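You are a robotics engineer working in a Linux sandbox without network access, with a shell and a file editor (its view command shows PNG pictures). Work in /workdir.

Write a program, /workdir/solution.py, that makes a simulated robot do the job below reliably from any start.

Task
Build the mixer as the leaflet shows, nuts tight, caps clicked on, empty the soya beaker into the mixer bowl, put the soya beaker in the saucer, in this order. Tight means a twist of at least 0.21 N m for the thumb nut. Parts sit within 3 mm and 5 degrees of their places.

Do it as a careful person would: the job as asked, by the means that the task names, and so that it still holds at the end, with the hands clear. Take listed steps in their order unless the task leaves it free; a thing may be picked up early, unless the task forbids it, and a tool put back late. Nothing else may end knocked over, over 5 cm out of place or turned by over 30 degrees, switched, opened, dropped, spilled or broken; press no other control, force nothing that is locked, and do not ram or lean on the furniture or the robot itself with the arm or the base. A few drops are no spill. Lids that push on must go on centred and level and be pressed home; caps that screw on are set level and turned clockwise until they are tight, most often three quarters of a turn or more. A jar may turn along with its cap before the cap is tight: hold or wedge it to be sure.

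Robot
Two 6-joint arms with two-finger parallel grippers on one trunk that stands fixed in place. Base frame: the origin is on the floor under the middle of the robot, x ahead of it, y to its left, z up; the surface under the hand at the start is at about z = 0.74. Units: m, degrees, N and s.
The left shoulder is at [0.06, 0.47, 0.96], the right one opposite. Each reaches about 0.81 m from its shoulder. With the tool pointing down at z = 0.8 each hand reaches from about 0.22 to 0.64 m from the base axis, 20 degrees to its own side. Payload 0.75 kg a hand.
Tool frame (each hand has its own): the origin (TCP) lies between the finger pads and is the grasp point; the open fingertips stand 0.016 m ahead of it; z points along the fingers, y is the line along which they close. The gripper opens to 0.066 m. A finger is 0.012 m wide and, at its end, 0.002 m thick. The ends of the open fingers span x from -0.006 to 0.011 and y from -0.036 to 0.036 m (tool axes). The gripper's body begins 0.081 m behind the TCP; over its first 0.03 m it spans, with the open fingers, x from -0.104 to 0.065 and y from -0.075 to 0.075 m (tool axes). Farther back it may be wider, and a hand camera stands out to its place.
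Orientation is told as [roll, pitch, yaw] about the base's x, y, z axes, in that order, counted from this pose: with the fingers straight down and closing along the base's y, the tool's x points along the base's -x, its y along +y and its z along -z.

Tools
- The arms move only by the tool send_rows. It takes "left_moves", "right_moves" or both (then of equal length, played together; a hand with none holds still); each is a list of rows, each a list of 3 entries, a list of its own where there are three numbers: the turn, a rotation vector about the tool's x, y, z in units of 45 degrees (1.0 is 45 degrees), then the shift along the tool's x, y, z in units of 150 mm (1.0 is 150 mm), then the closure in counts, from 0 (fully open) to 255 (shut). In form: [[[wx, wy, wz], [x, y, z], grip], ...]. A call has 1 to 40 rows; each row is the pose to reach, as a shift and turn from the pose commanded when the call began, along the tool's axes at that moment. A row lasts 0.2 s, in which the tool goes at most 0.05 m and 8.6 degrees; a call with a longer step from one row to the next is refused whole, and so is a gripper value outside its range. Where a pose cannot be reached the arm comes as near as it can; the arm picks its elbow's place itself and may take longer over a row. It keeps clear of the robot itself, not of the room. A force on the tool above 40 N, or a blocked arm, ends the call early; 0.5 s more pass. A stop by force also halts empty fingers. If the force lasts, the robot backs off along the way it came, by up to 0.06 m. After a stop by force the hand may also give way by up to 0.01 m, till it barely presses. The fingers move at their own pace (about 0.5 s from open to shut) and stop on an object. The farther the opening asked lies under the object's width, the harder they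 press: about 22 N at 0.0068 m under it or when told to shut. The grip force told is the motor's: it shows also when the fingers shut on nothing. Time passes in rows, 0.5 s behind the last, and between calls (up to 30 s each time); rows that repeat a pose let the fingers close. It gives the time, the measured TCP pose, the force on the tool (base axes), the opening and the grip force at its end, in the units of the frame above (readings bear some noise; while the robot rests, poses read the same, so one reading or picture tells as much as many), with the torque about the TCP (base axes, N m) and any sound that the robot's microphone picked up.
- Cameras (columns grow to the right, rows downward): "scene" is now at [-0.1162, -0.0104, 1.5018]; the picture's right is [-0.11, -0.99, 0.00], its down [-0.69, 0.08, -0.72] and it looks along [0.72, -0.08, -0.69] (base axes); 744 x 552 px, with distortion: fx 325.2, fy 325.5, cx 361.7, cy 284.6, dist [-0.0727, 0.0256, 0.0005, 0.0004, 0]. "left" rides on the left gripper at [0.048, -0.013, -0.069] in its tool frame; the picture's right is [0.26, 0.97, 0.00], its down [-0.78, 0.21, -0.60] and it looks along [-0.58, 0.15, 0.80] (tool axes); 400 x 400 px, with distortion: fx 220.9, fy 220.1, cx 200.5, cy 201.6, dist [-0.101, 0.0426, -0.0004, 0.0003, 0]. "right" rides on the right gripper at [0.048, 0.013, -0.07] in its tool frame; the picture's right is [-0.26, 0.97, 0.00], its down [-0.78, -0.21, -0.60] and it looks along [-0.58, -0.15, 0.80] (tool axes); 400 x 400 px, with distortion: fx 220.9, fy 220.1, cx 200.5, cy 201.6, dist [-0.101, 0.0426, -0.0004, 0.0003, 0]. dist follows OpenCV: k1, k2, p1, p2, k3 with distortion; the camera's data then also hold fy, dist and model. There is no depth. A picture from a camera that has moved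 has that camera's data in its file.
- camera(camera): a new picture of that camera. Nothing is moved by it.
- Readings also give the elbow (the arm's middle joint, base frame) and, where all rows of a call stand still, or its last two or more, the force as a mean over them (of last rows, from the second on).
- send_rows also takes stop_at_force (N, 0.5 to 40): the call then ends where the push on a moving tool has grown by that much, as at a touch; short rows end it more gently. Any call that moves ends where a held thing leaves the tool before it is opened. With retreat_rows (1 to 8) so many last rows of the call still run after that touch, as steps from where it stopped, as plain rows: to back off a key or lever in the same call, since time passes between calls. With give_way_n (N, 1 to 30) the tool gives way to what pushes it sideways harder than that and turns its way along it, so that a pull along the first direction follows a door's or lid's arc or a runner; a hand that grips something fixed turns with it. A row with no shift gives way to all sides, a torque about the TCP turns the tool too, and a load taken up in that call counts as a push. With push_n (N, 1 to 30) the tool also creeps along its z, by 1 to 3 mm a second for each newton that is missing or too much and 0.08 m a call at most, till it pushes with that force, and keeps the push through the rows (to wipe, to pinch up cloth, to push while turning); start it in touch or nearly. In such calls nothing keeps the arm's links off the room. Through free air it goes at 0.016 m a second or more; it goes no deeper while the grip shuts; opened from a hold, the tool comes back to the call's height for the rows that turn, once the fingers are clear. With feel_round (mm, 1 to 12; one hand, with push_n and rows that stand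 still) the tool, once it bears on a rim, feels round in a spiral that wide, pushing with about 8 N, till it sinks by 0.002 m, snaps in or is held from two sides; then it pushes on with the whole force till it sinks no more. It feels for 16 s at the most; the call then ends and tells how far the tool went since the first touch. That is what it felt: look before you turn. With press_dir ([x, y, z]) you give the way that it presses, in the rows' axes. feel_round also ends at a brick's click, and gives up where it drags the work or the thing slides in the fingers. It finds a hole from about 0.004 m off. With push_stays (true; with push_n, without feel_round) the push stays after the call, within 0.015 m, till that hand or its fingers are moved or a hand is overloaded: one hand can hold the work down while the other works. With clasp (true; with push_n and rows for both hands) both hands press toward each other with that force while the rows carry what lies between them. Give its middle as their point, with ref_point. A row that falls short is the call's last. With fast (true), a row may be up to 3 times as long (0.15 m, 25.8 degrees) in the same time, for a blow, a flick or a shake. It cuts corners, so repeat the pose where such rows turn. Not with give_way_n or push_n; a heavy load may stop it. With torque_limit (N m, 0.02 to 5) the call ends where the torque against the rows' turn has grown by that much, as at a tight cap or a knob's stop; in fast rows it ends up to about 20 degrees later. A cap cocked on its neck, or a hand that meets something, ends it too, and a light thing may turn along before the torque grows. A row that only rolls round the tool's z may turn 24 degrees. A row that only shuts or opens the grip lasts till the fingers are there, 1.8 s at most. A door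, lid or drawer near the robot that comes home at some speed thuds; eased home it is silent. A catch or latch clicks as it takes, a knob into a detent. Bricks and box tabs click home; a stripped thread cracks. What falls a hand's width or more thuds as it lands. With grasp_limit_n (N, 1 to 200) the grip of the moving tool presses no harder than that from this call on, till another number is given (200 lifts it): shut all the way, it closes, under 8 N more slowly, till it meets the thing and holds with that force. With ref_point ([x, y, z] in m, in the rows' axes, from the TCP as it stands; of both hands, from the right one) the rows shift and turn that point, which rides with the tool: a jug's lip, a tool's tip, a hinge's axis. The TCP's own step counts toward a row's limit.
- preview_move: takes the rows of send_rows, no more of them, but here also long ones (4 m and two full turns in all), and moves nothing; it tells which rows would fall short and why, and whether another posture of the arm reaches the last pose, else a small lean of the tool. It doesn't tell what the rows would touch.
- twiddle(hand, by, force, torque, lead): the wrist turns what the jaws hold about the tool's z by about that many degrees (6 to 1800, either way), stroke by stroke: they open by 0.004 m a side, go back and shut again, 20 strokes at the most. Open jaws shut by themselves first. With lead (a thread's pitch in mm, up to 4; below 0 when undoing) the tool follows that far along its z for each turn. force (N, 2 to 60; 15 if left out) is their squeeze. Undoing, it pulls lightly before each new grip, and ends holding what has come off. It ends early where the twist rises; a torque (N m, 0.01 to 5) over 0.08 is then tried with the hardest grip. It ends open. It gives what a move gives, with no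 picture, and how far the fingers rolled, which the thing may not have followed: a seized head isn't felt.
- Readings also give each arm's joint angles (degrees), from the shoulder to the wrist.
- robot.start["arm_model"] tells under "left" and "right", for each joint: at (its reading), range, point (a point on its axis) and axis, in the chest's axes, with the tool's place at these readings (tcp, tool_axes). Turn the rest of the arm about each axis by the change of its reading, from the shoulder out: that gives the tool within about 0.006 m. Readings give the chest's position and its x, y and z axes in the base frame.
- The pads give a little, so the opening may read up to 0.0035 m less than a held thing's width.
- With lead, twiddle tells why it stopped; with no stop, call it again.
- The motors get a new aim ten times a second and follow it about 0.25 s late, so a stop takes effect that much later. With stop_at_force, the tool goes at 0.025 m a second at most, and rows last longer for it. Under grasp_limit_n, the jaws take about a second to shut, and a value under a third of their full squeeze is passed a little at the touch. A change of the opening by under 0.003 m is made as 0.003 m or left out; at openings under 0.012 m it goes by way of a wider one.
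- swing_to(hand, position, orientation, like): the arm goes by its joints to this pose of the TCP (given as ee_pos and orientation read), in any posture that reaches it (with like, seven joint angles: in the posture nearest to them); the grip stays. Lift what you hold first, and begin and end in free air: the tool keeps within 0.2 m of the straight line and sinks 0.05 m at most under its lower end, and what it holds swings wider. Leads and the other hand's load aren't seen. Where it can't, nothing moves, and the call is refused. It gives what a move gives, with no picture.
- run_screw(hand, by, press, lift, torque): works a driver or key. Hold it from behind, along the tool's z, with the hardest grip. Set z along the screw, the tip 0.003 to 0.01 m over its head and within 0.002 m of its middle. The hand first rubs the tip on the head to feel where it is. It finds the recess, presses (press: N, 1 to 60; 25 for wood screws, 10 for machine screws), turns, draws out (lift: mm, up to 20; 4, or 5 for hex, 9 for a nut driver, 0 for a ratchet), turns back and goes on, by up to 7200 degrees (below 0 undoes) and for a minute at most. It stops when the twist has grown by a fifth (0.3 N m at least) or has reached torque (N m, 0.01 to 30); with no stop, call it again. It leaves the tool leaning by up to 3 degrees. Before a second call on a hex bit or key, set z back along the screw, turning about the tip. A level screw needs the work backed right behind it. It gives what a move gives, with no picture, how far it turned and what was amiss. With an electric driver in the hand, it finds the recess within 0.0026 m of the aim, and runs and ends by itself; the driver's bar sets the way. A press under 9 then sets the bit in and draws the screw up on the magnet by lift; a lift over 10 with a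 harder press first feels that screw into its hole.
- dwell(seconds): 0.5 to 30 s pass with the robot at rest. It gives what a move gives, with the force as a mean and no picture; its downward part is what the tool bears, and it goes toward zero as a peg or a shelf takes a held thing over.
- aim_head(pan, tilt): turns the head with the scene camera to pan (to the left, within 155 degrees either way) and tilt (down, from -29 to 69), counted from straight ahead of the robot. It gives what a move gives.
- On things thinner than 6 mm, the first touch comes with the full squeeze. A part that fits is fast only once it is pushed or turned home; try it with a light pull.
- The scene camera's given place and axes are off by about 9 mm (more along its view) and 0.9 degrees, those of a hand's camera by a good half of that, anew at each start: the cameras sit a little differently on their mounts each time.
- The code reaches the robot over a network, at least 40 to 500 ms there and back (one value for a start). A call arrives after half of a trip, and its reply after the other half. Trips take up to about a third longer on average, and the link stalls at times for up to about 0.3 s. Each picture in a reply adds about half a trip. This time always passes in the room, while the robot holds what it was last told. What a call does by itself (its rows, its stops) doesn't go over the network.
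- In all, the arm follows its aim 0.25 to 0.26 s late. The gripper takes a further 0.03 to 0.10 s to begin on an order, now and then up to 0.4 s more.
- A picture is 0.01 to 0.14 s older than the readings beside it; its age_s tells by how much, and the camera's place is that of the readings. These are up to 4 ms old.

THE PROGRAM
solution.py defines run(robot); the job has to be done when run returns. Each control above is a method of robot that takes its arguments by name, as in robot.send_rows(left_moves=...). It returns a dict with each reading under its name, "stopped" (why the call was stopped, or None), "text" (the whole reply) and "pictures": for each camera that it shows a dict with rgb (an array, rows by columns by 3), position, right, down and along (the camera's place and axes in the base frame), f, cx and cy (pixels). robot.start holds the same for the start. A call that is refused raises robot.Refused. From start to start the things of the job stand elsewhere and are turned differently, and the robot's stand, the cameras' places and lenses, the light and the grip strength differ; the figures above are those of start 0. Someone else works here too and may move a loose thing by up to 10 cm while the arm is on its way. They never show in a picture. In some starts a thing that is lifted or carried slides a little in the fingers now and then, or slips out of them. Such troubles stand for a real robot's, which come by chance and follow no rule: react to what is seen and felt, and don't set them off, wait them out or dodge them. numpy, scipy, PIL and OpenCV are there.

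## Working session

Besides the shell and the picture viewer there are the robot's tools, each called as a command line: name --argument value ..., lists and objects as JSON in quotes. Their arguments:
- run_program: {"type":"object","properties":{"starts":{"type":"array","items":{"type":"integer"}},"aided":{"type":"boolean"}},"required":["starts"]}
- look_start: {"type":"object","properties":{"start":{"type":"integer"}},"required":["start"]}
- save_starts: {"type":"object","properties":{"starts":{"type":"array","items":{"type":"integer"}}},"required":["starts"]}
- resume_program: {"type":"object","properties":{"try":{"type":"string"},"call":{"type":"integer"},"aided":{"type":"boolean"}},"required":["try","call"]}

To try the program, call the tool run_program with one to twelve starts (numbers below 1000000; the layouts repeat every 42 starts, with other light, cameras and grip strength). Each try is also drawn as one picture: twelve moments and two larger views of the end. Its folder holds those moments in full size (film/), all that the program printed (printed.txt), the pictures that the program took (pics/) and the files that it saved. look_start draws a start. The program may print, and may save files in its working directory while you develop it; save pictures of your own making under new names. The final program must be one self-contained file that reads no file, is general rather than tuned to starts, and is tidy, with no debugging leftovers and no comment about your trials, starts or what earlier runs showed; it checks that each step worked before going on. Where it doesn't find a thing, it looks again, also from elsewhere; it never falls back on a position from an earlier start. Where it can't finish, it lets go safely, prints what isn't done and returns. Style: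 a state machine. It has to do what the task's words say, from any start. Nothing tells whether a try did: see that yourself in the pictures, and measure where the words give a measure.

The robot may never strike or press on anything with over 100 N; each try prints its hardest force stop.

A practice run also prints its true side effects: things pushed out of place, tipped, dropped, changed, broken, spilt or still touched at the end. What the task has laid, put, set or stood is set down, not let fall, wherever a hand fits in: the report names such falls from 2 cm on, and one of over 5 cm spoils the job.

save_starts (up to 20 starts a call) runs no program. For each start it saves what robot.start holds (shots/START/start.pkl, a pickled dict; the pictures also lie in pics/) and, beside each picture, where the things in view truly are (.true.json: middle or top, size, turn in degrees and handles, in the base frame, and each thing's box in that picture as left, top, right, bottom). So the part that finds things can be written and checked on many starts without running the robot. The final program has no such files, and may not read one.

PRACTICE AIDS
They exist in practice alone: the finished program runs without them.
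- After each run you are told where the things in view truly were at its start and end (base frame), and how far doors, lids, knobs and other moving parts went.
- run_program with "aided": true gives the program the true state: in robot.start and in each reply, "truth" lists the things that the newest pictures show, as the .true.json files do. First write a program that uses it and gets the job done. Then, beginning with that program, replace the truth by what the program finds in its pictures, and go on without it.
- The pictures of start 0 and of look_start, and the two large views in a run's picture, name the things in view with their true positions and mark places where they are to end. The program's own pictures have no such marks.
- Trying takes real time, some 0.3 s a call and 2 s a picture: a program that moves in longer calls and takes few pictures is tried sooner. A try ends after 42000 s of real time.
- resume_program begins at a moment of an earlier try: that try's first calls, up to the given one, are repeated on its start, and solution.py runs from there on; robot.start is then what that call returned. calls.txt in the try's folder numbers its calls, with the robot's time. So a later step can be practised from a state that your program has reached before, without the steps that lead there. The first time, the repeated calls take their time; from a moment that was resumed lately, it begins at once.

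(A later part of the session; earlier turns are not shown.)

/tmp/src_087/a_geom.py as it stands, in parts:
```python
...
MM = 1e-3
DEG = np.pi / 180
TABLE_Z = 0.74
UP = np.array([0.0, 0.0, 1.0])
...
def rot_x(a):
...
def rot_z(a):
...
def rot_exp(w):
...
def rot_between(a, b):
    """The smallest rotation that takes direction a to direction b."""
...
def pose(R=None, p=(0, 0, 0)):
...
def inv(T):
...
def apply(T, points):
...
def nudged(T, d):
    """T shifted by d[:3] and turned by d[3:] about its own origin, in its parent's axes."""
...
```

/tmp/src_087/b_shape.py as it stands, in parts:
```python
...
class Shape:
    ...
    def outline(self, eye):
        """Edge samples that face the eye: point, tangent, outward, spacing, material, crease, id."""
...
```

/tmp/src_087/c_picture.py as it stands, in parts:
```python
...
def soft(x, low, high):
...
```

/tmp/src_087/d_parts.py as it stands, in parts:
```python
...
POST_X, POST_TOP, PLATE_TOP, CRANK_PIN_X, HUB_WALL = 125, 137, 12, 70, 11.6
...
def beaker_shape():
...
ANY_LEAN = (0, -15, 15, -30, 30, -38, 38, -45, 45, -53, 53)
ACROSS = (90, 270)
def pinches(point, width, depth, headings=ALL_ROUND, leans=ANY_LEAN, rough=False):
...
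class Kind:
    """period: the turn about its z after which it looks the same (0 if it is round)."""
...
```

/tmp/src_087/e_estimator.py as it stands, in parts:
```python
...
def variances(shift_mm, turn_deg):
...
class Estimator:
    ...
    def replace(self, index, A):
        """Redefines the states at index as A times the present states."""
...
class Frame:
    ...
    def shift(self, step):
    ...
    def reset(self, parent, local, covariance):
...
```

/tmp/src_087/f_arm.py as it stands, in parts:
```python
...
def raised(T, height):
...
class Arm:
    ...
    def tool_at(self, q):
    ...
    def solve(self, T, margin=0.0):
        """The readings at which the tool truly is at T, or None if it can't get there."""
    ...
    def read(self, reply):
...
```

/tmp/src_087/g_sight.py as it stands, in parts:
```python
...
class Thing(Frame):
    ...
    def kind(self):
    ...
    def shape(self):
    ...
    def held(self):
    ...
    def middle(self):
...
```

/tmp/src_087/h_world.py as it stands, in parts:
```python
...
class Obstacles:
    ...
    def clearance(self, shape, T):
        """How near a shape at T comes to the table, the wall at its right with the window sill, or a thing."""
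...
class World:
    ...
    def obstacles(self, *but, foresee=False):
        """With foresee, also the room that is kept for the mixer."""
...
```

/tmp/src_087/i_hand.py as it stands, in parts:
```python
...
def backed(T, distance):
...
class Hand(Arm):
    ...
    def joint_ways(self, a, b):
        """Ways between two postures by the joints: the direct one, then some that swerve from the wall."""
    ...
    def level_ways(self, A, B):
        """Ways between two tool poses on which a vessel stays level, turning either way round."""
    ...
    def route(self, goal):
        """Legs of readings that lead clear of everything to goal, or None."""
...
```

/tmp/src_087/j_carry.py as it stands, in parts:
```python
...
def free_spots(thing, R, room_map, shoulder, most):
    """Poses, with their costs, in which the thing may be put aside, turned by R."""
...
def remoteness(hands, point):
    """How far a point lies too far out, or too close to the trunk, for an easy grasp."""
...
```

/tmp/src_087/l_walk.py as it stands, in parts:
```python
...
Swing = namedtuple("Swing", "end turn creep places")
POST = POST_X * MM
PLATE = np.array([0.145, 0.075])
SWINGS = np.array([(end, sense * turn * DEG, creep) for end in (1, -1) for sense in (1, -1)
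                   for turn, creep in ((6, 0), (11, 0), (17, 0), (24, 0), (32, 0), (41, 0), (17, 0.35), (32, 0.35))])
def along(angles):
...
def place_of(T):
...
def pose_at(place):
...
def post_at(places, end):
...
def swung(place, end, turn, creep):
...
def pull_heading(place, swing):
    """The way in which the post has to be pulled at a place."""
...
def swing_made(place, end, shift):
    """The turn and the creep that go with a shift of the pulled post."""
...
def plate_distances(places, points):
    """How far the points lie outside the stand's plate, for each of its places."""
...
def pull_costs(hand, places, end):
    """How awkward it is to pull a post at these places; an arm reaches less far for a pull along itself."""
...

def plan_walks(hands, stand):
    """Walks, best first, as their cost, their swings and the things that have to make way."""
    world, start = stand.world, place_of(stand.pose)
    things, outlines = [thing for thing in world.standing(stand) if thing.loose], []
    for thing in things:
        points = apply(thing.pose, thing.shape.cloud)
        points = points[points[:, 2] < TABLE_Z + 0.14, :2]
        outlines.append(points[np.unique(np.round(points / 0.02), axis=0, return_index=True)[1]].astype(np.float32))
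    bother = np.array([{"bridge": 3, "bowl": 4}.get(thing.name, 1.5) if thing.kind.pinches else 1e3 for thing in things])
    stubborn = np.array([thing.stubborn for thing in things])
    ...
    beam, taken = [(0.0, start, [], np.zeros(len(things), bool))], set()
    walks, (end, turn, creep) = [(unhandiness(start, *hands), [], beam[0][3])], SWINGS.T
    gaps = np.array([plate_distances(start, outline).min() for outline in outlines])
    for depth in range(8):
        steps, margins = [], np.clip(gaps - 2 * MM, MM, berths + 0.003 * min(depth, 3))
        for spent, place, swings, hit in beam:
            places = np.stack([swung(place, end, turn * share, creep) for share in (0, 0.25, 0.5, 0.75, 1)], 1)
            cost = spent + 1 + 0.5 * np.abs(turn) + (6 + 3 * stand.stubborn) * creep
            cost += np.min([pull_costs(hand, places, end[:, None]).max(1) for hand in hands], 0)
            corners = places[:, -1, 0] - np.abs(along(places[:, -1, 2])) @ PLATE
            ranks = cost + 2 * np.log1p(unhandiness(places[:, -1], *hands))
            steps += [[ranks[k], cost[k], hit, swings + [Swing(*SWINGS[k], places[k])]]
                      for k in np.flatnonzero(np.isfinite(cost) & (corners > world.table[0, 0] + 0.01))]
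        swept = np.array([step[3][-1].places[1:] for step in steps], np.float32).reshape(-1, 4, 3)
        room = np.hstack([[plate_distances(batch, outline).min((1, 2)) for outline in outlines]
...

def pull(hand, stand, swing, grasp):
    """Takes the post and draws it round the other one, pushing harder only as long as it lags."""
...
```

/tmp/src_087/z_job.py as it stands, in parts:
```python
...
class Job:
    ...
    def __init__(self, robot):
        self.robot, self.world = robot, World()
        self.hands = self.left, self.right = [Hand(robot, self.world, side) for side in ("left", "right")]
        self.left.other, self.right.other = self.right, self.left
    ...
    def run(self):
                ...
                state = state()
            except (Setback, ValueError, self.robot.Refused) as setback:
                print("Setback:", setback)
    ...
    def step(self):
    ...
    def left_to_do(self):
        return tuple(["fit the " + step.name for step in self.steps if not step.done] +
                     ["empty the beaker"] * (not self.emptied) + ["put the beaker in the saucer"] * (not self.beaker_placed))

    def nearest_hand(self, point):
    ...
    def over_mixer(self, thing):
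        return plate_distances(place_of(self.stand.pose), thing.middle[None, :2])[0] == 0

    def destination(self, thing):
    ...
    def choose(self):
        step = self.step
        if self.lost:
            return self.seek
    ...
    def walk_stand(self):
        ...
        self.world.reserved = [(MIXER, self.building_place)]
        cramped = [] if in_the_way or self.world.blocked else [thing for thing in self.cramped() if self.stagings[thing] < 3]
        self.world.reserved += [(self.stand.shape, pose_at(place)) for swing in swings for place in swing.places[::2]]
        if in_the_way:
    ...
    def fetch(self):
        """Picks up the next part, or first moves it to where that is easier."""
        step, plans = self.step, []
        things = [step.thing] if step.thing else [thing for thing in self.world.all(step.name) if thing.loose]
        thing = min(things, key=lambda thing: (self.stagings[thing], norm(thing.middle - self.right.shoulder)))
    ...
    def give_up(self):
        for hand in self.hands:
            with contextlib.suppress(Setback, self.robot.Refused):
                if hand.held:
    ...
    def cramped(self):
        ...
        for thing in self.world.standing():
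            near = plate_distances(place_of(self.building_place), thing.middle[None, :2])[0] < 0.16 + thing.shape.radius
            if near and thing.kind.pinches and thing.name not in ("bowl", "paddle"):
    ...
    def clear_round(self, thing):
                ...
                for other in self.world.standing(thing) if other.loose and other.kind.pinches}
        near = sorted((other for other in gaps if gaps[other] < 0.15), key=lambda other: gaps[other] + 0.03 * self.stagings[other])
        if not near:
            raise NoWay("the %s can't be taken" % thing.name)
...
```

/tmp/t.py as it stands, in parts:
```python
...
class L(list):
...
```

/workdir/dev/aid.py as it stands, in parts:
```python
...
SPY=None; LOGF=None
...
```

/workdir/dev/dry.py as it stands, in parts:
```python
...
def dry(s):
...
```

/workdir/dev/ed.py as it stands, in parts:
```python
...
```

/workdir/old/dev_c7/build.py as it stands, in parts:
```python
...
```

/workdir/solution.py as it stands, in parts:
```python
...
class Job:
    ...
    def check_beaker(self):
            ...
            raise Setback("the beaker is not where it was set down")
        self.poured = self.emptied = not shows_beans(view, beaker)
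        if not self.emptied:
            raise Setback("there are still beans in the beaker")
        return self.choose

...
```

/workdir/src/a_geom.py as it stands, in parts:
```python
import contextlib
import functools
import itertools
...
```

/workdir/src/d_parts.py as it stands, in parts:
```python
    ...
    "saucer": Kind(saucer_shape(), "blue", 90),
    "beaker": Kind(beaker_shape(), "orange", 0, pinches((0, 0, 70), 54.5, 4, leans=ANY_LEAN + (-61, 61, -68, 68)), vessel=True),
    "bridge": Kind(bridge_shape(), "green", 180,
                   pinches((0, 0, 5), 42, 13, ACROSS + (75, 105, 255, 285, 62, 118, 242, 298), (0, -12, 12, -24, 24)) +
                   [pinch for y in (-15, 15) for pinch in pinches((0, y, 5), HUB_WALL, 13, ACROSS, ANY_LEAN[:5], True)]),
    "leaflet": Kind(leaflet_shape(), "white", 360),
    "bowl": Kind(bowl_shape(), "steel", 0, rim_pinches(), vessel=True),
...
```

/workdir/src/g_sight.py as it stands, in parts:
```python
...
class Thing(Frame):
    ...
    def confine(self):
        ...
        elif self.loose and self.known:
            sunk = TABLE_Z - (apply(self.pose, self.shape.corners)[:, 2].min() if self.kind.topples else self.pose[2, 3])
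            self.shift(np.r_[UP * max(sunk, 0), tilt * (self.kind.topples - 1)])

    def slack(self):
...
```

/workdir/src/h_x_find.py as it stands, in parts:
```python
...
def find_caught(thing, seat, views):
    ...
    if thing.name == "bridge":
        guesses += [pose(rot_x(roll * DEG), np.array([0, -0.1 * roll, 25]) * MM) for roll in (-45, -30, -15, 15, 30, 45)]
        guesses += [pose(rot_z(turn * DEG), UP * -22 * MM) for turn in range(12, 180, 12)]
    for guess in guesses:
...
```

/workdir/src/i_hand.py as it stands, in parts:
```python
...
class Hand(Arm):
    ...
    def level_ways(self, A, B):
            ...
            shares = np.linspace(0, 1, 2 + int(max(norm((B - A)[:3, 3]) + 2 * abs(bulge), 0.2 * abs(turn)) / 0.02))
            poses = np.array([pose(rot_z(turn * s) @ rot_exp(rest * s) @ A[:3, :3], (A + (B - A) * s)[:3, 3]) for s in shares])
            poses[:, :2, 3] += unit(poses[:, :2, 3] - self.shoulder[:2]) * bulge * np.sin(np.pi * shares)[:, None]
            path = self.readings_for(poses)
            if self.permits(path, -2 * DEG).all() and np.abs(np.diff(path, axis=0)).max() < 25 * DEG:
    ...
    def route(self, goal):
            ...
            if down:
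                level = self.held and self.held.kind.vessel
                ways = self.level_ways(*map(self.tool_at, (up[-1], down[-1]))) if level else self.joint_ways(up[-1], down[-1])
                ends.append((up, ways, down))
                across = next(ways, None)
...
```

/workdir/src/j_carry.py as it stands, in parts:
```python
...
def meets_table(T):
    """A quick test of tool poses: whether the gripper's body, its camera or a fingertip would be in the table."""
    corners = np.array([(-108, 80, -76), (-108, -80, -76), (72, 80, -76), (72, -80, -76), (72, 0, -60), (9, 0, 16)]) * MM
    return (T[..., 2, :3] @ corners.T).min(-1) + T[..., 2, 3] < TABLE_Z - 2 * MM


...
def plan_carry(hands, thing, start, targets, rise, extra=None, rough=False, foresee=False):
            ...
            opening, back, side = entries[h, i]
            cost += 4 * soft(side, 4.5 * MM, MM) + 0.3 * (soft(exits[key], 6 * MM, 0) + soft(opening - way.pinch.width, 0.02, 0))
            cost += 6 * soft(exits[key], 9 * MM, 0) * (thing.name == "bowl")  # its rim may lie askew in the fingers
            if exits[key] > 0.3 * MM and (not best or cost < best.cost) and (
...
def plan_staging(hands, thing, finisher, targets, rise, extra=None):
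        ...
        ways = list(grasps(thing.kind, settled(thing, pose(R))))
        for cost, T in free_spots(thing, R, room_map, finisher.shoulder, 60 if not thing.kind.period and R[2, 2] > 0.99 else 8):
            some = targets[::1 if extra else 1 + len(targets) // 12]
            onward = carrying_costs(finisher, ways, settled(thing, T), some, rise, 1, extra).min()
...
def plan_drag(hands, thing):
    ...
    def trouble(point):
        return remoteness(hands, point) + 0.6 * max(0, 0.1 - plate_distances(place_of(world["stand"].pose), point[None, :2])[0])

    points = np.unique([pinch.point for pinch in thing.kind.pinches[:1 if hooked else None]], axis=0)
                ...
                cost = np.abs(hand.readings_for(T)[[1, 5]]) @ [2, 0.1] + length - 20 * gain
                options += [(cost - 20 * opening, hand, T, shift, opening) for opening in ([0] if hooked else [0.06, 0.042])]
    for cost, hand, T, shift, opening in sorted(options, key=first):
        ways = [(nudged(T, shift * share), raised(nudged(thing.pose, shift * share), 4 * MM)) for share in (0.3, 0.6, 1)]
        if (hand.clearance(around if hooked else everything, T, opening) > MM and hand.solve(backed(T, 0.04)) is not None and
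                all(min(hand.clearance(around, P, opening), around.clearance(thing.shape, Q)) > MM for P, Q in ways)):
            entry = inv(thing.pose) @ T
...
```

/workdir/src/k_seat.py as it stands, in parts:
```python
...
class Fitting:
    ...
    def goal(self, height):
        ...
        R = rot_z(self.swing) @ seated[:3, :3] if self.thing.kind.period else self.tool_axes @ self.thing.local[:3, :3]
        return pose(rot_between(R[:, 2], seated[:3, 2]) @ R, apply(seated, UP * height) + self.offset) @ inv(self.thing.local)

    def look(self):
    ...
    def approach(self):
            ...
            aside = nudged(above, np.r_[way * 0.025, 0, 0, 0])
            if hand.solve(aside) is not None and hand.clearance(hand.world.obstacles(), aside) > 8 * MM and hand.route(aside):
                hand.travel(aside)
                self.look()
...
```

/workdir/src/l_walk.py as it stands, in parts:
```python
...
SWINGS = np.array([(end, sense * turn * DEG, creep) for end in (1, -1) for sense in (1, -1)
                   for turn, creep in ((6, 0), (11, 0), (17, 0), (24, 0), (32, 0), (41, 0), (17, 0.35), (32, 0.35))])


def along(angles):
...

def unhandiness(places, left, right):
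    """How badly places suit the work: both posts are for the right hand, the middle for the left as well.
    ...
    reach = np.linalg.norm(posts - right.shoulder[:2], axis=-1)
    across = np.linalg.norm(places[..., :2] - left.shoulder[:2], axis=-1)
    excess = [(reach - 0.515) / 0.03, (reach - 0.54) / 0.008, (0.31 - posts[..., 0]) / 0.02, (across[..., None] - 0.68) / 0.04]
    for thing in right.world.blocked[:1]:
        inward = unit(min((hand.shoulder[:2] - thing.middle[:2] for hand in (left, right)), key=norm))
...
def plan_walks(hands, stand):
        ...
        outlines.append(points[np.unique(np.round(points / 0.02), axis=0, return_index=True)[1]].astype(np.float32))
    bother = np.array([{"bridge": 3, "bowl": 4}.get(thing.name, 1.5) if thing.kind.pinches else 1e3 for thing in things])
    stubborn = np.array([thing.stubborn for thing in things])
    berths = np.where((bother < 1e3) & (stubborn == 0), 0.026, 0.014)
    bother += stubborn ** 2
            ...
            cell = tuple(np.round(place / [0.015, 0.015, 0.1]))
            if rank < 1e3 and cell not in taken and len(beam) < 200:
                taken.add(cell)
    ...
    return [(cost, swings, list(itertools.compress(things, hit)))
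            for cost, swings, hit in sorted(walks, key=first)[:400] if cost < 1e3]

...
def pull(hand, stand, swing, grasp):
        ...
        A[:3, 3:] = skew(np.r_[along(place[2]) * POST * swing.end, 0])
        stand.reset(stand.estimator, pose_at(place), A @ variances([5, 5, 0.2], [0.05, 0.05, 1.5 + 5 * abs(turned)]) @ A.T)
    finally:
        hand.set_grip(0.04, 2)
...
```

```bash
cd /workdir && python - <<'E'
exec(open('dev/ed.py').read())
sub('a_geom','''import contextlib
''','''"""Builds the hand mixer, empties the soya beaker into its bowl and stands the beaker in the saucer.

The hand cameras find every thing by fitting its outline. One Kalman filter holds the things' poses together
with the errors of the arms and of the cameras' mounts, so a held part is brought to its seat as both are seen.
The class Job, at the end of the file, is the state machine; each of its steps is checked by eye, feel or ear.
"""

import contextlib
''')
sub('d_parts','''    "beaker": Kind(beaker_shape(), "orange", 0, pinches((0, 0, 70), 54.5, 4, leans=ANY_LEAN + (-61, 61, -68, 68)), vessel=True),
''','''    "beaker": Kind(beaker_shape(), "orange", 0,
                   pinches((0, 0, 70), 54.5, 4, leans=ANY_LEAN + (-61, 61, -68, 68)), vessel=True),
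''')
sub('d_parts','''                   [pinch for y in (-15, 15) for pinch in pinches((0, y, 5), HUB_WALL, 13, ACROSS, ANY_LEAN[:5], True)]),
''','''                   pinches((0, -15, 5), HUB_WALL, 13, ACROSS, ANY_LEAN[:5], True) +
                   pinches((0, 15, 5), HUB_WALL, 13, ACROSS, ANY_LEAN[:5], True)),
''')
sub('g_sight','''            sunk = TABLE_Z - (apply(self.pose, self.shape.corners)[:, 2].min() if self.kind.topples else self.pose[2, 3])
            self.shift(np.r_[UP * max(sunk, 0), tilt * (self.kind.topples - 1)])
''','''            lowest = apply(self.pose, self.shape.corners)[:, 2].min() if self.kind.topples else self.pose[2, 3]
            self.shift(np.r_[UP * max(TABLE_Z - lowest, 0), tilt * (self.kind.topples - 1)])
''')
sub('h_x_find','''        guesses += [pose(rot_x(roll * DEG), np.array([0, -0.1 * roll, 25]) * MM) for roll in (-45, -30, -15, 15, 30, 45)]
''','''        guesses += [pose(rot_x(roll * DEG), (0, -0.1 * roll * MM, 25 * MM)) for roll in (-45, -30, -15, 15, 30, 45)]
''')
sub('i_hand','''            poses = np.array([pose(rot_z(turn * s) @ rot_exp(rest * s) @ A[:3, :3], (A + (B - A) * s)[:3, 3]) for s in shares])
''','''            poses = np.array([pose(rot_z(turn * s) @ rot_exp(rest * s) @ A[:3, :3], (A + (B - A) * s)[:3, 3])
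                              for s in shares])
''')
sub('i_hand','''                level = self.held and self.held.kind.vessel
                ways = self.level_ways(*map(self.tool_at, (up[-1], down[-1]))) if level else self.joint_ways(up[-1], down[-1])
''','''                if self.held and self.held.kind.vessel:
                    ways = self.level_ways(self.tool_at(up[-1]), self.tool_at(down[-1]))
                else:
                    ways = self.joint_ways(up[-1], down[-1])
''')
sub('j_carry','''    corners = np.array([(-108, 80, -76), (-108, -80, -76), (72, 80, -76), (72, -80, -76), (72, 0, -60), (9, 0, 16)]) * MM
    return (T[..., 2, :3] @ corners.T).min(-1) + T[..., 2, 3] < TABLE_Z - 2 * MM
''','''    corners = np.array([(-108, 80, -76), (-108, -80, -76), (72, 80, -76), (72, -80, -76), (72, 0, -60), (9, 0, 16)])
    return (T[..., 2, :3] @ corners.T).min(-1) * MM + T[..., 2, 3] < TABLE_Z - 2 * MM
''')
sub('j_carry','''            cost += 4 * soft(side, 4.5 * MM, MM) + 0.3 * (soft(exits[key], 6 * MM, 0) + soft(opening - way.pinch.width, 0.02, 0))
''','''            cost += 4 * soft(side, 4.5 * MM, MM) + 0.3 * soft(opening - way.pinch.width, 0.02, 0)
            cost += 0.3 * soft(exits[key], 6 * MM, 0)
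''')
sub('j_carry','''        for cost, T in free_spots(thing, R, room_map, finisher.shoulder, 60 if not thing.kind.period and R[2, 2] > 0.99 else 8):
''','''        most = 60 if not thing.kind.period and R[2, 2] > 0.99 else 8
        for cost, T in free_spots(thing, R, room_map, finisher.shoulder, most):
''')
sub('j_carry','''        return remoteness(hands, point) + 0.6 * max(0, 0.1 - plate_distances(place_of(world["stand"].pose), point[None, :2])[0])
''','''        return remoteness(hands, point) + 0.6 * max(0, 0.1 - plate_distance(world["stand"].pose, point))
''')
sub('j_carry','''                options += [(cost - 20 * opening, hand, T, shift, opening) for opening in ([0] if hooked else [0.06, 0.042])]
''','''                options += [(cost - 20 * gap, hand, T, shift, gap) for gap in ([0] if hooked else [0.06, 0.042])]
''')
sub('j_carry','''        ways = [(nudged(T, shift * share), raised(nudged(thing.pose, shift * share), 4 * MM)) for share in (0.3, 0.6, 1)]
        if (hand.clearance(around if hooked else everything, T, opening) > MM and hand.solve(backed(T, 0.04)) is not None and
''','''        ways = [(nudged(T, shift * s), raised(nudged(thing.pose, shift * s), 4 * MM)) for s in (0.3, 0.6, 1)]
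        if (hand.clearance(around if hooked else everything, T, opening) > MM and
                hand.solve(backed(T, 0.04)) is not None and
''')
sub('k_seat','''        return pose(rot_between(R[:, 2], seated[:3, 2]) @ R, apply(seated, UP * height) + self.offset) @ inv(self.thing.local)
''','''        R = rot_between(R[:, 2], seated[:3, 2]) @ R
        return pose(R, apply(seated, UP * height) + self.offset) @ inv(self.thing.local)
''')
sub('k_seat','''            if hand.solve(aside) is not None and hand.clearance(hand.world.obstacles(), aside) > 8 * MM and hand.route(aside):
''','''            roomy = hand.solve(aside) is not None and hand.clearance(hand.world.obstacles(), aside) > 8 * MM
            if roomy and hand.route(aside):
''')
sub('l_walk','''def unhandiness(''','''def plate_distance(T, point):
    """How far a point lies outside the plate of a stand at T."""
    return plate_distances(place_of(T), point[None, :2])[0]


def unhandiness(''')
sub('l_walk','''    across = np.linalg.norm(places[..., :2] - left.shoulder[:2], axis=-1)
    excess = [(reach - 0.515) / 0.03, (reach - 0.54) / 0.008, (0.31 - posts[..., 0]) / 0.02, (across[..., None] - 0.68) / 0.04]
''','''    across = np.linalg.norm(places[..., :2] - left.shoulder[:2], axis=-1, keepdims=True)
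    excess = [(reach - 0.515) / 0.03, (reach - 0.54) / 0.008, (0.31 - posts[..., 0]) / 0.02, (across - 0.68) / 0.04]
''')
sub('l_walk','''    bother = np.array([{"bridge": 3, "bowl": 4}.get(thing.name, 1.5) if thing.kind.pinches else 1e3 for thing in things])
''','''    bother = np.array([BULK.get(thing.name, 1.5) if thing.kind.pinches else IMMOVABLE for thing in things])
''')
sub('l_walk','''(bother < 1e3)''','''(bother < IMMOVABLE)''')
sub('l_walk','''rank < 1e3''','''rank < IMMOVABLE''')
sub('l_walk','''cost < 1e3''','''cost < IMMOVABLE''')
sub('l_walk','''(17, 0.35), (32, 0.35))])
''','''(17, 0.35), (32, 0.35))])
BULK, IMMOVABLE = {"bridge": 3, "bowl": 4}, 1e3  # what it costs, in swings, to move a thing out of the way
''')
sub('l_walk','''        stand.reset(stand.estimator, pose_at(place), A @ variances([5, 5, 0.2], [0.05, 0.05, 1.5 + 5 * abs(turned)]) @ A.T)
''','''        doubt = variances([5, 5, 0.2], [0.05, 0.05, 1.5 + 5 * abs(turned)])
        stand.reset(stand.estimator, pose_at(place), A @ doubt @ A.T)
''')
sub('z_job','''        return tuple(["fit the " + step.name for step in self.steps if not step.done] +
                     ["empty the beaker"] * (not self.emptied) + ["put the beaker in the saucer"] * (not self.beaker_placed))
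''','''        tasks = [("fit the " + step.name, step.done) for step in self.steps]
        tasks += [("empty the beaker", self.emptied), ("put the beaker in the saucer", self.beaker_placed)]
        return tuple(task for task, done in tasks if not done)
''')
sub('z_job','''        return plate_distances(place_of(self.stand.pose), thing.middle[None, :2])[0] == 0
''','''        return plate_distance(self.stand.pose, thing.middle) == 0
''')
sub('z_job','''        cramped = [] if in_the_way or self.world.blocked else [thing for thing in self.cramped() if self.stagings[thing] < 3]
''','''        cramped = [] if in_the_way or self.world.blocked else self.cramped()
        cramped = [thing for thing in cramped if self.stagings[thing] < 3]
''')
sub('z_job','''        step, plans = self.step, []
''','''        step = self.step
''')
sub('z_job','''plate_distances(place_of(self.building_place), thing.middle[None, :2])[0] <''','''plate_distance(self.building_place, thing.middle) <''')
sub('z_job','''        near = sorted((other for other in gaps if gaps[other] < 0.15), key=lambda other: gaps[other] + 0.03 * self.stagings[other])
''','''        near = [other for other in gaps if gaps[other] < 0.15]
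        near.sort(key=lambda other: gaps[other] + 0.03 * self.stagings[other])
''')
sub('z_job','''        self.robot, self.world = robot, World()
''','''        self.world = World()
        self.troubles = Setback, robot.Refused, ValueError, IndexError  # the last two: a search has run dry
''')
sub('z_job','''except (Setback, ValueError, self.robot.Refused) as setback:''','''except self.troubles as setback:''')
s=open('src/z_job.py').read(); print(s.count('contextlib.suppress(Setback, self.robot.Refused)'))
open('src/z_job.py','w').write(s.replace('contextlib.suppress(Setback, self.robot.Refused)','contextlib.suppress(*self.troubles)'))
E
grep -n "robot" src/z_job.py; cat dev/aid.py; cat dryall.sh; grep -n "robot\b" dry.py dev/dry.py 2>/dev/null | head -20
```

```text
2
58:    def __init__(self, robot):
60:        self.troubles = Setback, robot.Refused, ValueError, IndexError  # the last two: a search has run dry
61:        self.hands = self.left, self.right = [Hand(robot, self.world, side) for side in ("left", "right")]
506:def run(robot):
507:    Job(robot).run()
import pickle,os,io,time,sys,traceback
np.set_printoptions(precision=1,suppress=True,linewidth=200)
NAMES={'mixer stand':'stand','mixer bowl':'bowl','mixer paddle':'paddle','mixer bridge':'bridge','long sleeve':'sleeve','shaft bush':'bush','mixer crank':'crank','thumb nut':'nut','shaft cap':'shaft cap','crank cap':'crank cap','soya beaker':'beaker','saucer':'saucer','peg board':'board'}
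RESUME=None; UNTIL=None
class Spy:
    def __init__(self,robot): self.r=robot; self.start=robot.start; self.Refused=robot.Refused; self.n=0; self.t=0; self.last=None; self.truth=None
    def __getattr__(self,name):
        f=getattr(self.r,name)
        def g(**k):
            self.n+=1; r=f(**k); self.t=r.get('t',self.t)
            if name!='camera': self.last=r
            else: self.truth=r.get('truth')
            ex={a:b for a,b in r.items() if not a.startswith(('left','right','chest','head','stop')) and a not in('t','text','truth','pictures') and b}
            if ex and ('heard' in ex or ex!=self.__dict__.get('ex')): log('   ++',str(ex)[:200]); self.ex=ex
            if r.get('stopped') and 'torque_limit' not in k: log('   !!',r['stopped'][11:90])
            return r
        return g
SPY=None; LOGF=None
def log(*a): print('%5d'%SPY.n,*a,file=LOGF,flush=True)
def save(name,obj):
    class P(pickle.Pickler):
        def persistent_id(s,o):
            if o is SPY: return 'robot'
            if isinstance(o,Picture): return 'pic'
            if isinstance(o,type) and globals().get(o.__name__) is o and o.__module__==Spy.__module__: return 'c:'+o.__name__
            if isinstance(o,Shape): return 's:'+next(n for n,x in shapes().items() if x is o)
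    with open(f'ck/{name}.pkl','wb') as f: P(f).dump((SPY.n,obj))
def shapes(): return {**{n:k.shape for n,k in KINDS.items()},'PEG':PEG,'MIXER':MIXER,'ER':ELBOW_ROOM}
def load(path):
    class U(pickle.Unpickler):
        def persistent_load(s,i): return SPY if i=='robot' else None if i=='pic' else shapes()[i[2:]] if i[0]=='s' else globals()[i[2:]]
    SPY.n,obj=U(open(path,'rb')).load()
    obj.__dict__.setdefault('poured',False); obj.__dict__.setdefault('pourings',Counter())
    return obj
def show(view,things,name):
    z=2; im=np.clip(view.level*np.array([200,180,150])*0.9,0,255).astype(np.uint8)[:,:,::-1]; im=cv2.resize(np.ascontiguousarray(im),None,fx=z,fy=z,interpolation=cv2.INTER_CUBIC)
    for t,ok in things.items():
        c=Contour(view,t.shape,inv(view.pose)@t.pose,blockers_for(t,view.pose))
        for u,v in np.round((c.pixels[::2]+.5)*z-.5).astype(int): im[v:v+2,u:u+2]=(255,0,255) if ok else (0,0,255)
    cv2.putText(im,name,(5,25),0,.9,(0,255,255),2); cv2.imwrite('look/'+name+'.jpg',im)
def wrapped(owner,name):
    def deco(f):
        old=getattr(owner,name) if owner else globals()[name]
        new=lambda *a,**k:f(old,*a,**k)
        setattr(owner,name,new) if owner else globals().__setitem__(name,new)
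    return deco
LOOKLOG=[]; FITS={}
@wrapped(Fit,'__init__')
def _(old,self,picture,shape,*a,**k):
    old(self,picture,shape,*a,**k); FITS[id(shape)]=max(FITS.get(id(shape),0),self.support)
@wrapped(Hand,'look')
def _(old,self,*w,**k):
    FITS.clear(); r=old(self,*w,**k); show(self.view,self.seen,'%04d'%SPY.n); v=self.view
    LOOKLOG.append(dict(n=SPY.n,side=self.side,q=v.q,gap=v.gap,cam=v.pose,key=int(v.rgb.astype(np.int64).sum()),tc=v.rgb[9,9]/np.maximum(v.level[9,9],1e-9),wanted=[t.name for t in w],seen=[(t.name,ok) for t,ok in self.seen.items()],truth=SPY.truth,est=[(t.name,t.pose,t.held) for t in self.world.things if t.known]))
    bad=['%s:%s %.2f'%(t.name,ok,FITS.get(id(t.shape),0)) for t,ok in self.seen.items() if ok is False or (not ok and t in w)]
    if bad: log('   look',*bad)
    return r
@wrapped(None,'pick_up')
def _(old,thing,plan):
    log('  pick',thing.name,plan.hand.side,'cost %.1f lean %d w %.0f'%(plan.cost,plan.grasp.lean,plan.grasp.pinch.width*1e3),thing.middle*1e3,'->',plan.target[:3,3]*1e3); old(thing,plan); log('   gap %.1f'%(plan.hand.gap*1e3),'in hand',(thing.local-inv(plan.grasp.held))[:3,3]*1e3,'turn',pose_gap(thing.local,inv(plan.grasp.held))[3:]/DEG)
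@wrapped(None,'pull')
def _(old,hand,stand,drag,grasp):
    p0=place_of(stand.pose); old(hand,stand,drag,grasp); log('  pull',hand.side,drag.end,round(drag.turn/DEG),'creep'*bool(drag.creep),p0*[1e3,1e3,57.3],'want',drag.places[-1]*[1e3,1e3,57.3],'guess',place_of(stand.pose)*[1e3,1e3,57.3])
@wrapped(None,'drag')
def _(old,thing,plan):
    log('  drag',thing.name,plan.hand.side,thing.pose[:3,3]*1e3,'->',plan.target[:3,3]*1e3); old(thing,plan)
_reset=Thing.reset
def _sniff(self,*a):
    l=sys._getframe(1).f_locals if sys._getframe(1).f_code.co_name in('find','find_caught','make_out') else None
    if l: self.merit=l['score'] if 'score' in l else l['best'][0]
    return _reset(self,*a)
Thing.reset=_sniff; Thing.merit=0
@wrapped(None,'find')
def _(old,thing,*a,**k):
    r=old(thing,*a,**k)
    if not r or thing.merit<.7 or JOB.surveys>1 or len(a)>1: log('  find',thing.name,r,'%.2f'%thing.merit,thing.middle*1e3)
    return r
@wrapped(None,'make_out')
def _(old,thing,views):
    r=old(thing,views); show(views[-1],{thing:r},'%04dm'%SPY.n); log('  make_out',thing.name,r,'%.2f'%thing.merit,'axis',thing.pose[:3,2]*10); return r
@wrapped(None,'find_caught')
def _(old,thing,seat,views):
    r=old(thing,seat,views); show(views[-1],{thing:r},'%04dm'%SPY.n); log('  find_caught',thing.name,r,'%.2f'%thing.merit,(inv(seat.parent.pose@seat.local)@thing.pose)[:3,3]*1e3); return r
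@wrapped(Fitting,'straighten')
def _(old,F): a=at(F); L=F.thing.local; old(F); log('   straighten',a,at(F),'turned',pose_gap(F.thing.local,L)[3:]/DEG)
def at(F): return F.place*1e3
@wrapped(Fitting,'peck')
def _(old,F,entry): old(F,entry); log('   peck off',F.offset[:2]*1e3,'rim %.1f yaw %.1f'%(entry*1e3,heading((inv(F.seat.parent.pose@F.local)@F.thing.pose)[:,0])/DEG*bool(F.thing.kind.period)),'at',at(F))
@wrapped(Fitting,'back_out')
def _(old,F,s):
    a=at(F); r=old(F,s); log('    back out from',a,'to',at(F),'middle',r*1e3); return r
@wrapped(Fitting,'rattle')
def _(old,F,*a,**k): h=F.height; old(F,*a,**k); log('   rattle %.1f'%(h*1e3),at(F))
@wrapped(Fitting,'let_go')
def _(old,F):
    a=at(F); r=old(F); log('   let go at',a,'seen',r,(F.thing.local-F.seat.local)[:3,3]*1e3); return r
@wrapped(Arm,'bear')
def _(old,h,q,force,point):
    r=old(h,q,force,point); log('    bear',force,'at',apply(h.pose,point)*1e3,'read',h.force,'gap %.1f'%(h.gap*1e3)); return r
@wrapped(Arm,'send')
def _(old,h,c,**o):
    q=h.q[5]; r=old(h,c,**o)
    if 'torque_limit' in o: log('    stroke %.0f twist %.2f gap %.1f'%((h.q[5]-q)/DEG,h.twist,h.gap*1e3),h.stopped and h.stopped[:30] or '')
    return r
@wrapped(Tightening,'pull_tight')
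def _(old,T):
    q=T.hand.q[5]; r=old(T); log('    final twist %.2f gap %.1f turned %.0f'%(r,T.hand.gap*1e3,(T.hand.q[5]-q)/DEG)); return r
def run(robot):
    global SPY,LOGF,JOB
    SPY=Spy(robot); LOGF=open('dev.log','w'); os.makedirs('ck',exist_ok=True); os.makedirs('look',exist_ok=True)
    if RESUME: JOB=job=load(RESUME); state=job.choose
    else: JOB=job=Job(SPY); state=job.wake
    try:
        while state:
            if state.__name__=='choose': save('%04d'%SPY.n,job)
            else: log('== %s'%state.__name__,'(%s)'%(job.left_to_do() or [''])[0],'t %.0f'%SPY.t,*[place_of(job.stand.pose)*[1e3,1e3,57.3]]*(state.__name__=='walk_stand'))
            if UNTIL and UNTIL(job,state): break
            try: state=state()
            except (Setback,robot.Refused) as e:
                log('SETBACK',e,'/'.join(f.name for f in traceback.extract_tb(e.__traceback__)[1:] if f.name not in('<lambda>','_')))
                job.setbacks[job.left_to_do()[:1]]+=1; state=job.recover if job.setbacks[job.left_to_do()[:1]]<min(MOST_SETBACKS,8) else job.give_up
    except Exception: log(traceback.format_exc()); print('CRASH')
    pickle.dump(LOOKLOG,open('looks.pkl','wb'))
    log('stand',place_of(job.stand.pose)*[1e3,1e3,57.3],'t %.0f'%SPY.t,'setbacks',sum(job.setbacks.values()),'mem',__import__('resource').getrusage(0).ru_maxrss//1024)
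#!/bin/bash
# dryall.sh starts... -> /tmp/dry/N.txt
mkdir -p /tmp/dry; cd /workdir; printf '%s\n' "$@" | xargs -P2 -I{} sh -c 'V=1 timeout 900 python dev/dry.py {} > /tmp/dry/{}.txt 2>&1'
for s in "$@"; do tail -1 /tmp/dry/$s.txt | cut -c1-${W:-300}; done
dev/dry.py:130:        def persistent_load(s,i): return rb if i=='robot' else None if i=='pic' else sh[i[2:]] if i[0]=='s' else globals().get(i[2:],dict)
dev/dry.py:183:            def persistent_id(_,o): return 'robot' if o is job.robot else 's:'+sh[id(o)] if isinstance(o,Shape) else 'c:'+o.__name__ if isinstance(o,type) and globals().get(o.__name__) is o and o.__module__=='__main__' else None
```

```bash
cd /workdir && python - <<'E'
exec(open('dev/ed.py').read())
s=open('src/l_walk.py').read()
i=s.index('def pull(hand, stand, swing, grasp):')
s=s[:i]+'''def reach_for_post(hand, stand, grasp):
    """Brings the open fingers round a post, looking at the stand on the way."""
    local = inv(stand.pose) @ grasp
    hand.set_grip(0.034)
    stand.failed.append(grasp[:3, :3])
    hand.travel(backed(stand.pose @ local, 0.05))
    shown = hand.look(stand) or hand.look(stand)
    hand.move(backed(stand.pose @ local, 0.025))
    hand.check()
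    if not hand.look(stand) and not shown:
        stand.known = False
        raise Setback("the stand is not where it was seen")
    hand.move(stand.pose @ local, 0.01)
    hand.settle(stand.pose @ local, across=2 * MM, along=3 * MM, lean=2 * DEG, tries=2)
    hand.check()


def draw_post(hand, stand, swing):
    """Draws the held post round the other one, pushing harder only as long as it lags."""
    start, place, sense = hand.pose, place_of(stand.pose), np.sign(swing.turn)
    force, turned, stops = 0.0, 0.0, 0
    for _ in range(8 + int(abs(swing.turn) / (2 * DEG))):
        aim = sense * min(abs(swing.turn), sense * turned + 4.5 * DEG)
        goal = swung(place, swing.end, aim, swing.creep)
        shift, ahead = post_at(goal, swing.end) - post_at(place, swing.end), along(pull_heading(goal, swing))
        hand.bear(hand.readings_for(nudged(start, np.r_[shift, 0, 0, 0, 0])), force * np.r_[ahead, 0], np.zeros(3))
        turned = swing_made(place, swing.end, (hand.pose - start)[:2, 3])[0]
        force = 0.0 if hand.stopped else np.clip(force + 45 * sense * (aim - turned), 0, 26)
        stops += bool(hand.stopped)
        if sense * (swing.turn - turned) < DEG or stops > 1 or hand.gap < 3 * MM:
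            break
    hand.relax(3)
    place = swung(place, swing.end, *swing_made(place, swing.end, (hand.pose - start)[:2, 3]))
    A = np.eye(6)
    A[:3, 3:] = skew(np.r_[along(place[2]) * POST * swing.end, 0])
    doubt = variances([5, 5, 0.2], [0.05, 0.05, 1.5 + 5 * abs(turned)])
    stand.reset(stand.estimator, pose_at(place), A @ doubt @ A.T)


def pull(hand, stand, swing, grasp):
    """Takes a post, makes the swing and lets go again."""
    reach_for_post(hand, stand, grasp)
    hand.set_grip(0, 2)
    try:
        if not 3 * MM < hand.gap < 12 * MM:
            raise Setback("the fingers did not close on the post")
        stand.failed, stand.missed, stand.stubborn = [], 0, stand.stubborn + bool(swing.creep)
        draw_post(hand, stand, swing)
    finally:
        hand.set_grip(0.04, 2)
        hand.withdraw(0.05)
'''
open('src/l_walk.py','w').write(s)
sub('l_walk','''def plan_walks(hands, stand):
    """Walks, best first, as their cost, their swings and the things that have to make way."""
    world, start = stand.world, place_of(stand.pose)
    things, outlines = [thing for thing in world.standing(stand) if thing.loose], []
    for thing in things:
        points = apply(thing.pose, thing.shape.cloud)
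        points = points[points[:, 2] < TABLE_Z + 0.14, :2]
        outlines.append(points[np.unique(np.round(points / 0.02), axis=0, return_index=True)[1]].astype(np.float32))
''','''def ground_plan(thing):
    """A few points that cover, seen from above, as much of a thing as the stand could meet."""
    points = apply(thing.pose, thing.shape.cloud)
    points = points[points[:, 2] < TABLE_Z + 0.14, :2]
    return points[np.unique(np.round(points / 0.02), axis=0, return_index=True)[1]].astype(np.float32)


def swings_from(hands, stand, place):
    """The swings that can be made from a place, each with its cost and a guess at the cost still to come."""
    end, turn, creep = SWINGS.T
    places = np.stack([swung(place, end, turn * share, creep) for share in (0, 0.25, 0.5, 0.75, 1)], 1)
    costs = 1 + 0.5 * np.abs(turn) + (6 + 3 * stand.stubborn) * creep
    costs += np.min([pull_costs(hand, places, end[:, None]).max(1) for hand in hands], 0)
    front = places[:, -1, 0] - np.abs(along(places[:, -1, 2])) @ PLATE
    to_come = 2 * np.log1p(unhandiness(places[:, -1], *hands))
    return [(Swing(*SWINGS[k], places[k]), costs[k], to_come[k])
            for k in np.flatnonzero(np.isfinite(costs) & (front > stand.world.table[0, 0] + 0.01))]


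def plan_walks(hands, stand):
    """A beam search for walks; best first, as their cost, their swings and the things that have to make way."""
    start, things = place_of(stand.pose), [thing for thing in stand.world.standing(stand) if thing.loose]
    outlines = [ground_plan(thing) for thing in things]
''')
sub('l_walk','''    walks, (end, turn, creep) = [(unhandiness(start, *hands), [], beam[0][3])], SWINGS.T
''','''    walks = [(unhandiness(start, *hands), [], beam[0][3])]
''')
sub('l_walk','''        steps, margins = [], np.clip(gaps - 2 * MM, MM, berths + 0.003 * min(depth, 3))
        for spent, place, swings, hit in beam:
            places = np.stack([swung(place, end, turn * share, creep) for share in (0, 0.25, 0.5, 0.75, 1)], 1)
            cost = spent + 1 + 0.5 * np.abs(turn) + (6 + 3 * stand.stubborn) * creep
            cost += np.min([pull_costs(hand, places, end[:, None]).max(1) for hand in hands], 0)
            corners = places[:, -1, 0] - np.abs(along(places[:, -1, 2])) @ PLATE
            ranks = cost + 2 * np.log1p(unhandiness(places[:, -1], *hands))
            steps += [[ranks[k], cost[k], hit, swings + [Swing(*SWINGS[k], places[k])]]
                      for k in np.flatnonzero(np.isfinite(cost) & (corners > world.table[0, 0] + 0.01))]
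''','''        margins = np.clip(gaps - 2 * MM, MM, berths + 0.003 * min(depth, 3))
        steps = [[spent + cost + to_come, spent + cost, hit, swings + [swing]]
                 for spent, place, swings, hit in beam for swing, cost, to_come in swings_from(hands, stand, place)]
''')
sub('z_job','''        self.poured = self.emptied = not shows_beans(view, beaker)
        if not self.emptied:
            raise Setback("there are still beans in the beaker")
''','''        beans = shows_beans(view, beaker)
        self.poured = self.emptied = not beans
        if beans:
            raise Setback("there are still beans in the beaker")
        if beans is None and self.beaker_placed:
            self.doubts.append("the beaker's floor can't be seen")
''')
s=open('dev/dry.py').read()
s=s.replace("'robot' if o is job.robot else","'robot' if o is job.left.robot else 'c:Setback' if o is job.left.robot.Refused else").replace('job.robot','job.left.robot')
open('dev/dry.py','w').write(s)
s=open('dev/aid.py').read()
s=s.replace("            if o is SPY: return 'robot'\n","            if o is SPY: return 'robot'\n            if o is SPY.Refused: return 'c:Setback'\n")
open('dev/aid.py','w').write(s)
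E
python dev/build.py && awk 'length>120{print FILENAME":"FNR": "$0}' src/*.py; F=0 ./dryall.sh 3 20; cat src/b_shape.py | head -60; grep -n "#" solution.py | grep -v "^[0-9]*:# ---" | cut -c1-170 | awk -F'#' '{print "#"$2}' | head -70
```

```text
3 OK t66 mem 175 rows 6872 [ 413 -126  137] pulls 4 moves 5 
20 OK t110 mem 172 rows 7321 [ 456 -133  131] pulls 7 moves 5 ['beaker:l5.9>(374,171)']


# ---------------------------------------------------------------------------
# Shapes: unions of convex solids, with the edges that a camera can see
# ---------------------------------------------------------------------------

class Shape:
    """A rigid shape, built in millimetres from convex polyhedra and turned pieces."""

    def __init__(self, step=1.0):
        self.step = step
        self.pieces = []
        self.markings = []
        self.cones = []
        self.solids = []
        self.corners = []
        self.faces = []

    def _edge(self, points, tangent, n1, n2, material, bevel, crease):
        count = len(points)
        spacing = norm(points[1] - points[0]) if count > 1 else self.step
        self.pieces.append(np.column_stack(
            [points * MM] + [np.broadcast_to(v, (count, 3)) for v in (tangent, n1, n2)] +
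            [np.full(count, v) for v in (spacing * MM, bevel * MM, MATERIALS.index(material),
                                         crease, len(self.pieces))]))

    def _solid(self, points, hollow=False):
        hull = ConvexHull(points * MM)
        self.faces += list(hull.points[hull.simplices[(hull.equations[:, 2] < 0.99) | (not hollow)]])
        planes = hull.equations[np.unique(np.round(hull.equations, 5) + 0.0, axis=0, return_index=True)[1]]
        self.solids.append((planes[np.argsort(-planes[:, 2])], hollow))
        self.corners.append(points * MM)

    def hull(self, points, material, bevel=0.0, creases=False):
        points = np.array(points, float)
        self._solid(points)
        hull = ConvexHull(points)
        for i, (face, neighbours) in enumerate(zip(hull.simplices, hull.neighbors)):
            for k, j in enumerate(neighbours):
                n1, n2 = hull.equations[i, :3], hull.equations[j, :3]
                if material and j > i and n1 @ n2 < 0.995:
                    a, b = points[np.delete(face, k)]
                    count = max(2, int(norm(b - a) / self.step))
                    along = (np.arange(count) + 0.5)[:, None] / count
                    self._edge(a + along * (b - a), unit(b - a), n1, n2, material, bevel, creases)
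        return self

    def box(self, x, y, z, material, **style):
        return self.hull([(a, b, c) for a in x for b in y for c in z], material, **style)

    def turned(self, profile, material, x=0.0, bevel=0.0, creases=(), solid=True, hollow=False):
        """profile: (radius, z) points from the underside outwards, up and inwards again."""
        profile = np.array(profile, float)
        centre = np.array([x, 0.0, 0.0])
        sides = unit(np.diff(profile, axis=0)[:, ::-1] * [1, -1])
        for k in range(1, len(profile) - 1):
            r, z = profile[k]
            count = max(24, int(2 * np.pi * r / self.step))
            a = np.arange(count) * 2 * np.pi / count
            out = np.column_stack([np.cos(a), np.sin(a), 0 * a])
# Geometry
# Shapes: unions of convex solids, with the edges that a camera can see
# Pictures: colours, edges, and fitting a shape to them
# How much a pixel looks like a material, from its redness, yellowness and lightness
# (logarithms, counted from the colour of the table).
# The shapes of the hand and of the things of the job (millimetres)
# What is known of each kind of thing
# A place to pinch: the point and the closing line on the thing, the width there, how far ahead of the
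# TCP the point is to lie, the leans of the tool about the closing line, and whether it will do only for
# shifting the thing about the table.
# One Kalman filter over the arms' errors, the cameras' mounts and the things' poses
# The arms: kinematics, and moves that allow for the joints' play
# Kinematics. Joint vectors are readings; poses are true ones, as far as the filter knows.
# Readings
# Moves
# Cameras, and what their pictures tell the filter
# The table and what stands on it
# Finding things in a set of views
# a large outline is not matched by chance
# The hands: looking, travelling, taking hold and letting go
# A way to take a thing: the tool's pose in the thing's frame as it is held, and as the fingers come in.
# Looking
# Travelling
# Taking hold and letting go
# Carrying: choosing a grasp that suits both ends of the way, picking up, setting down
# its shaft leans with what hangs on it
# its rim may lie askew in the fingers
# Fitting a held part onto a pin or into a hole, tightening nuts, pressing caps home
# Where a part belongs: its pose on a parent, the height over that pose at which it first has to
# find its way in, the height from which it comes down, and how high it may stay when let go.
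# its end sinks to the bridge till the shaft cap is on
# what makes a nut tight, and what the wrist's friction adds to the reading
# beyond this the pads walk off the nut
# the bowl gives too much in the fingers
# Walking the stand, by its posts, to where the right hand can work on it from straight above
# The stand is heavy, but a pull across one post swings it easily about the other, and a slanting pull also
# makes that other one creep after. A swing is told by the pulled post's end (1 or -1), the turn, the creep
# as a share of the arc, and the stand's places (x, y, heading) on the way.
# what it costs, in swings, to move a thing out of the way
# Pouring from the beaker into the bowl, beside the bridge
# The job, as a state machine
# The leaflet's steps: the part, its parent, and in mm its x and z on that and its Seat's three heights.
# the last two: a search has run dry
# What is known
# States
# beans that are wedged come out when it is tipped another way
# Actions that several states share
# the other hand will take it on before the stand comes
```

```bash
cd /workdir && sed -i "s/parts=\[open(f).read().rstrip('\\\\n')/parts=[open(f).read().strip('\\\\n')/" dev/build.py && head -2 dev/build.py && python dev/build.py && wc -l solution.py && grep -n "open(\|pickle\|truth\|imwrite" solution.py; python - <<'E'
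import re
s=open('/workdir/solution.py').read(); print(len(re.findall(r'\n\n\n\n',s)), len(re.findall(r' +\n',s)))
E
cp solution.py final_088.py; ls runs | sed 's/.*start//' | sort -n | uniq | tr '\n' ' '
```

```text
import sys,glob
parts=[open(f).read().strip('\n')+'\n\n\n' for f in sorted(glob.glob('/workdir/src/*.py'))]
3404 solution.py
0 0
0 1 4 5 7 8 10 12 16 17 19 25 29 33 42 43 44 46 47 49 52 54 58 61 63 64 68 69 71 73 76 85 88 89 94 130 136 171 174 176 177 179 180 181 182 183 185 186 188 190 191 192 193 196 197 198 200 201 202 203 204 205 206 207 208 
```

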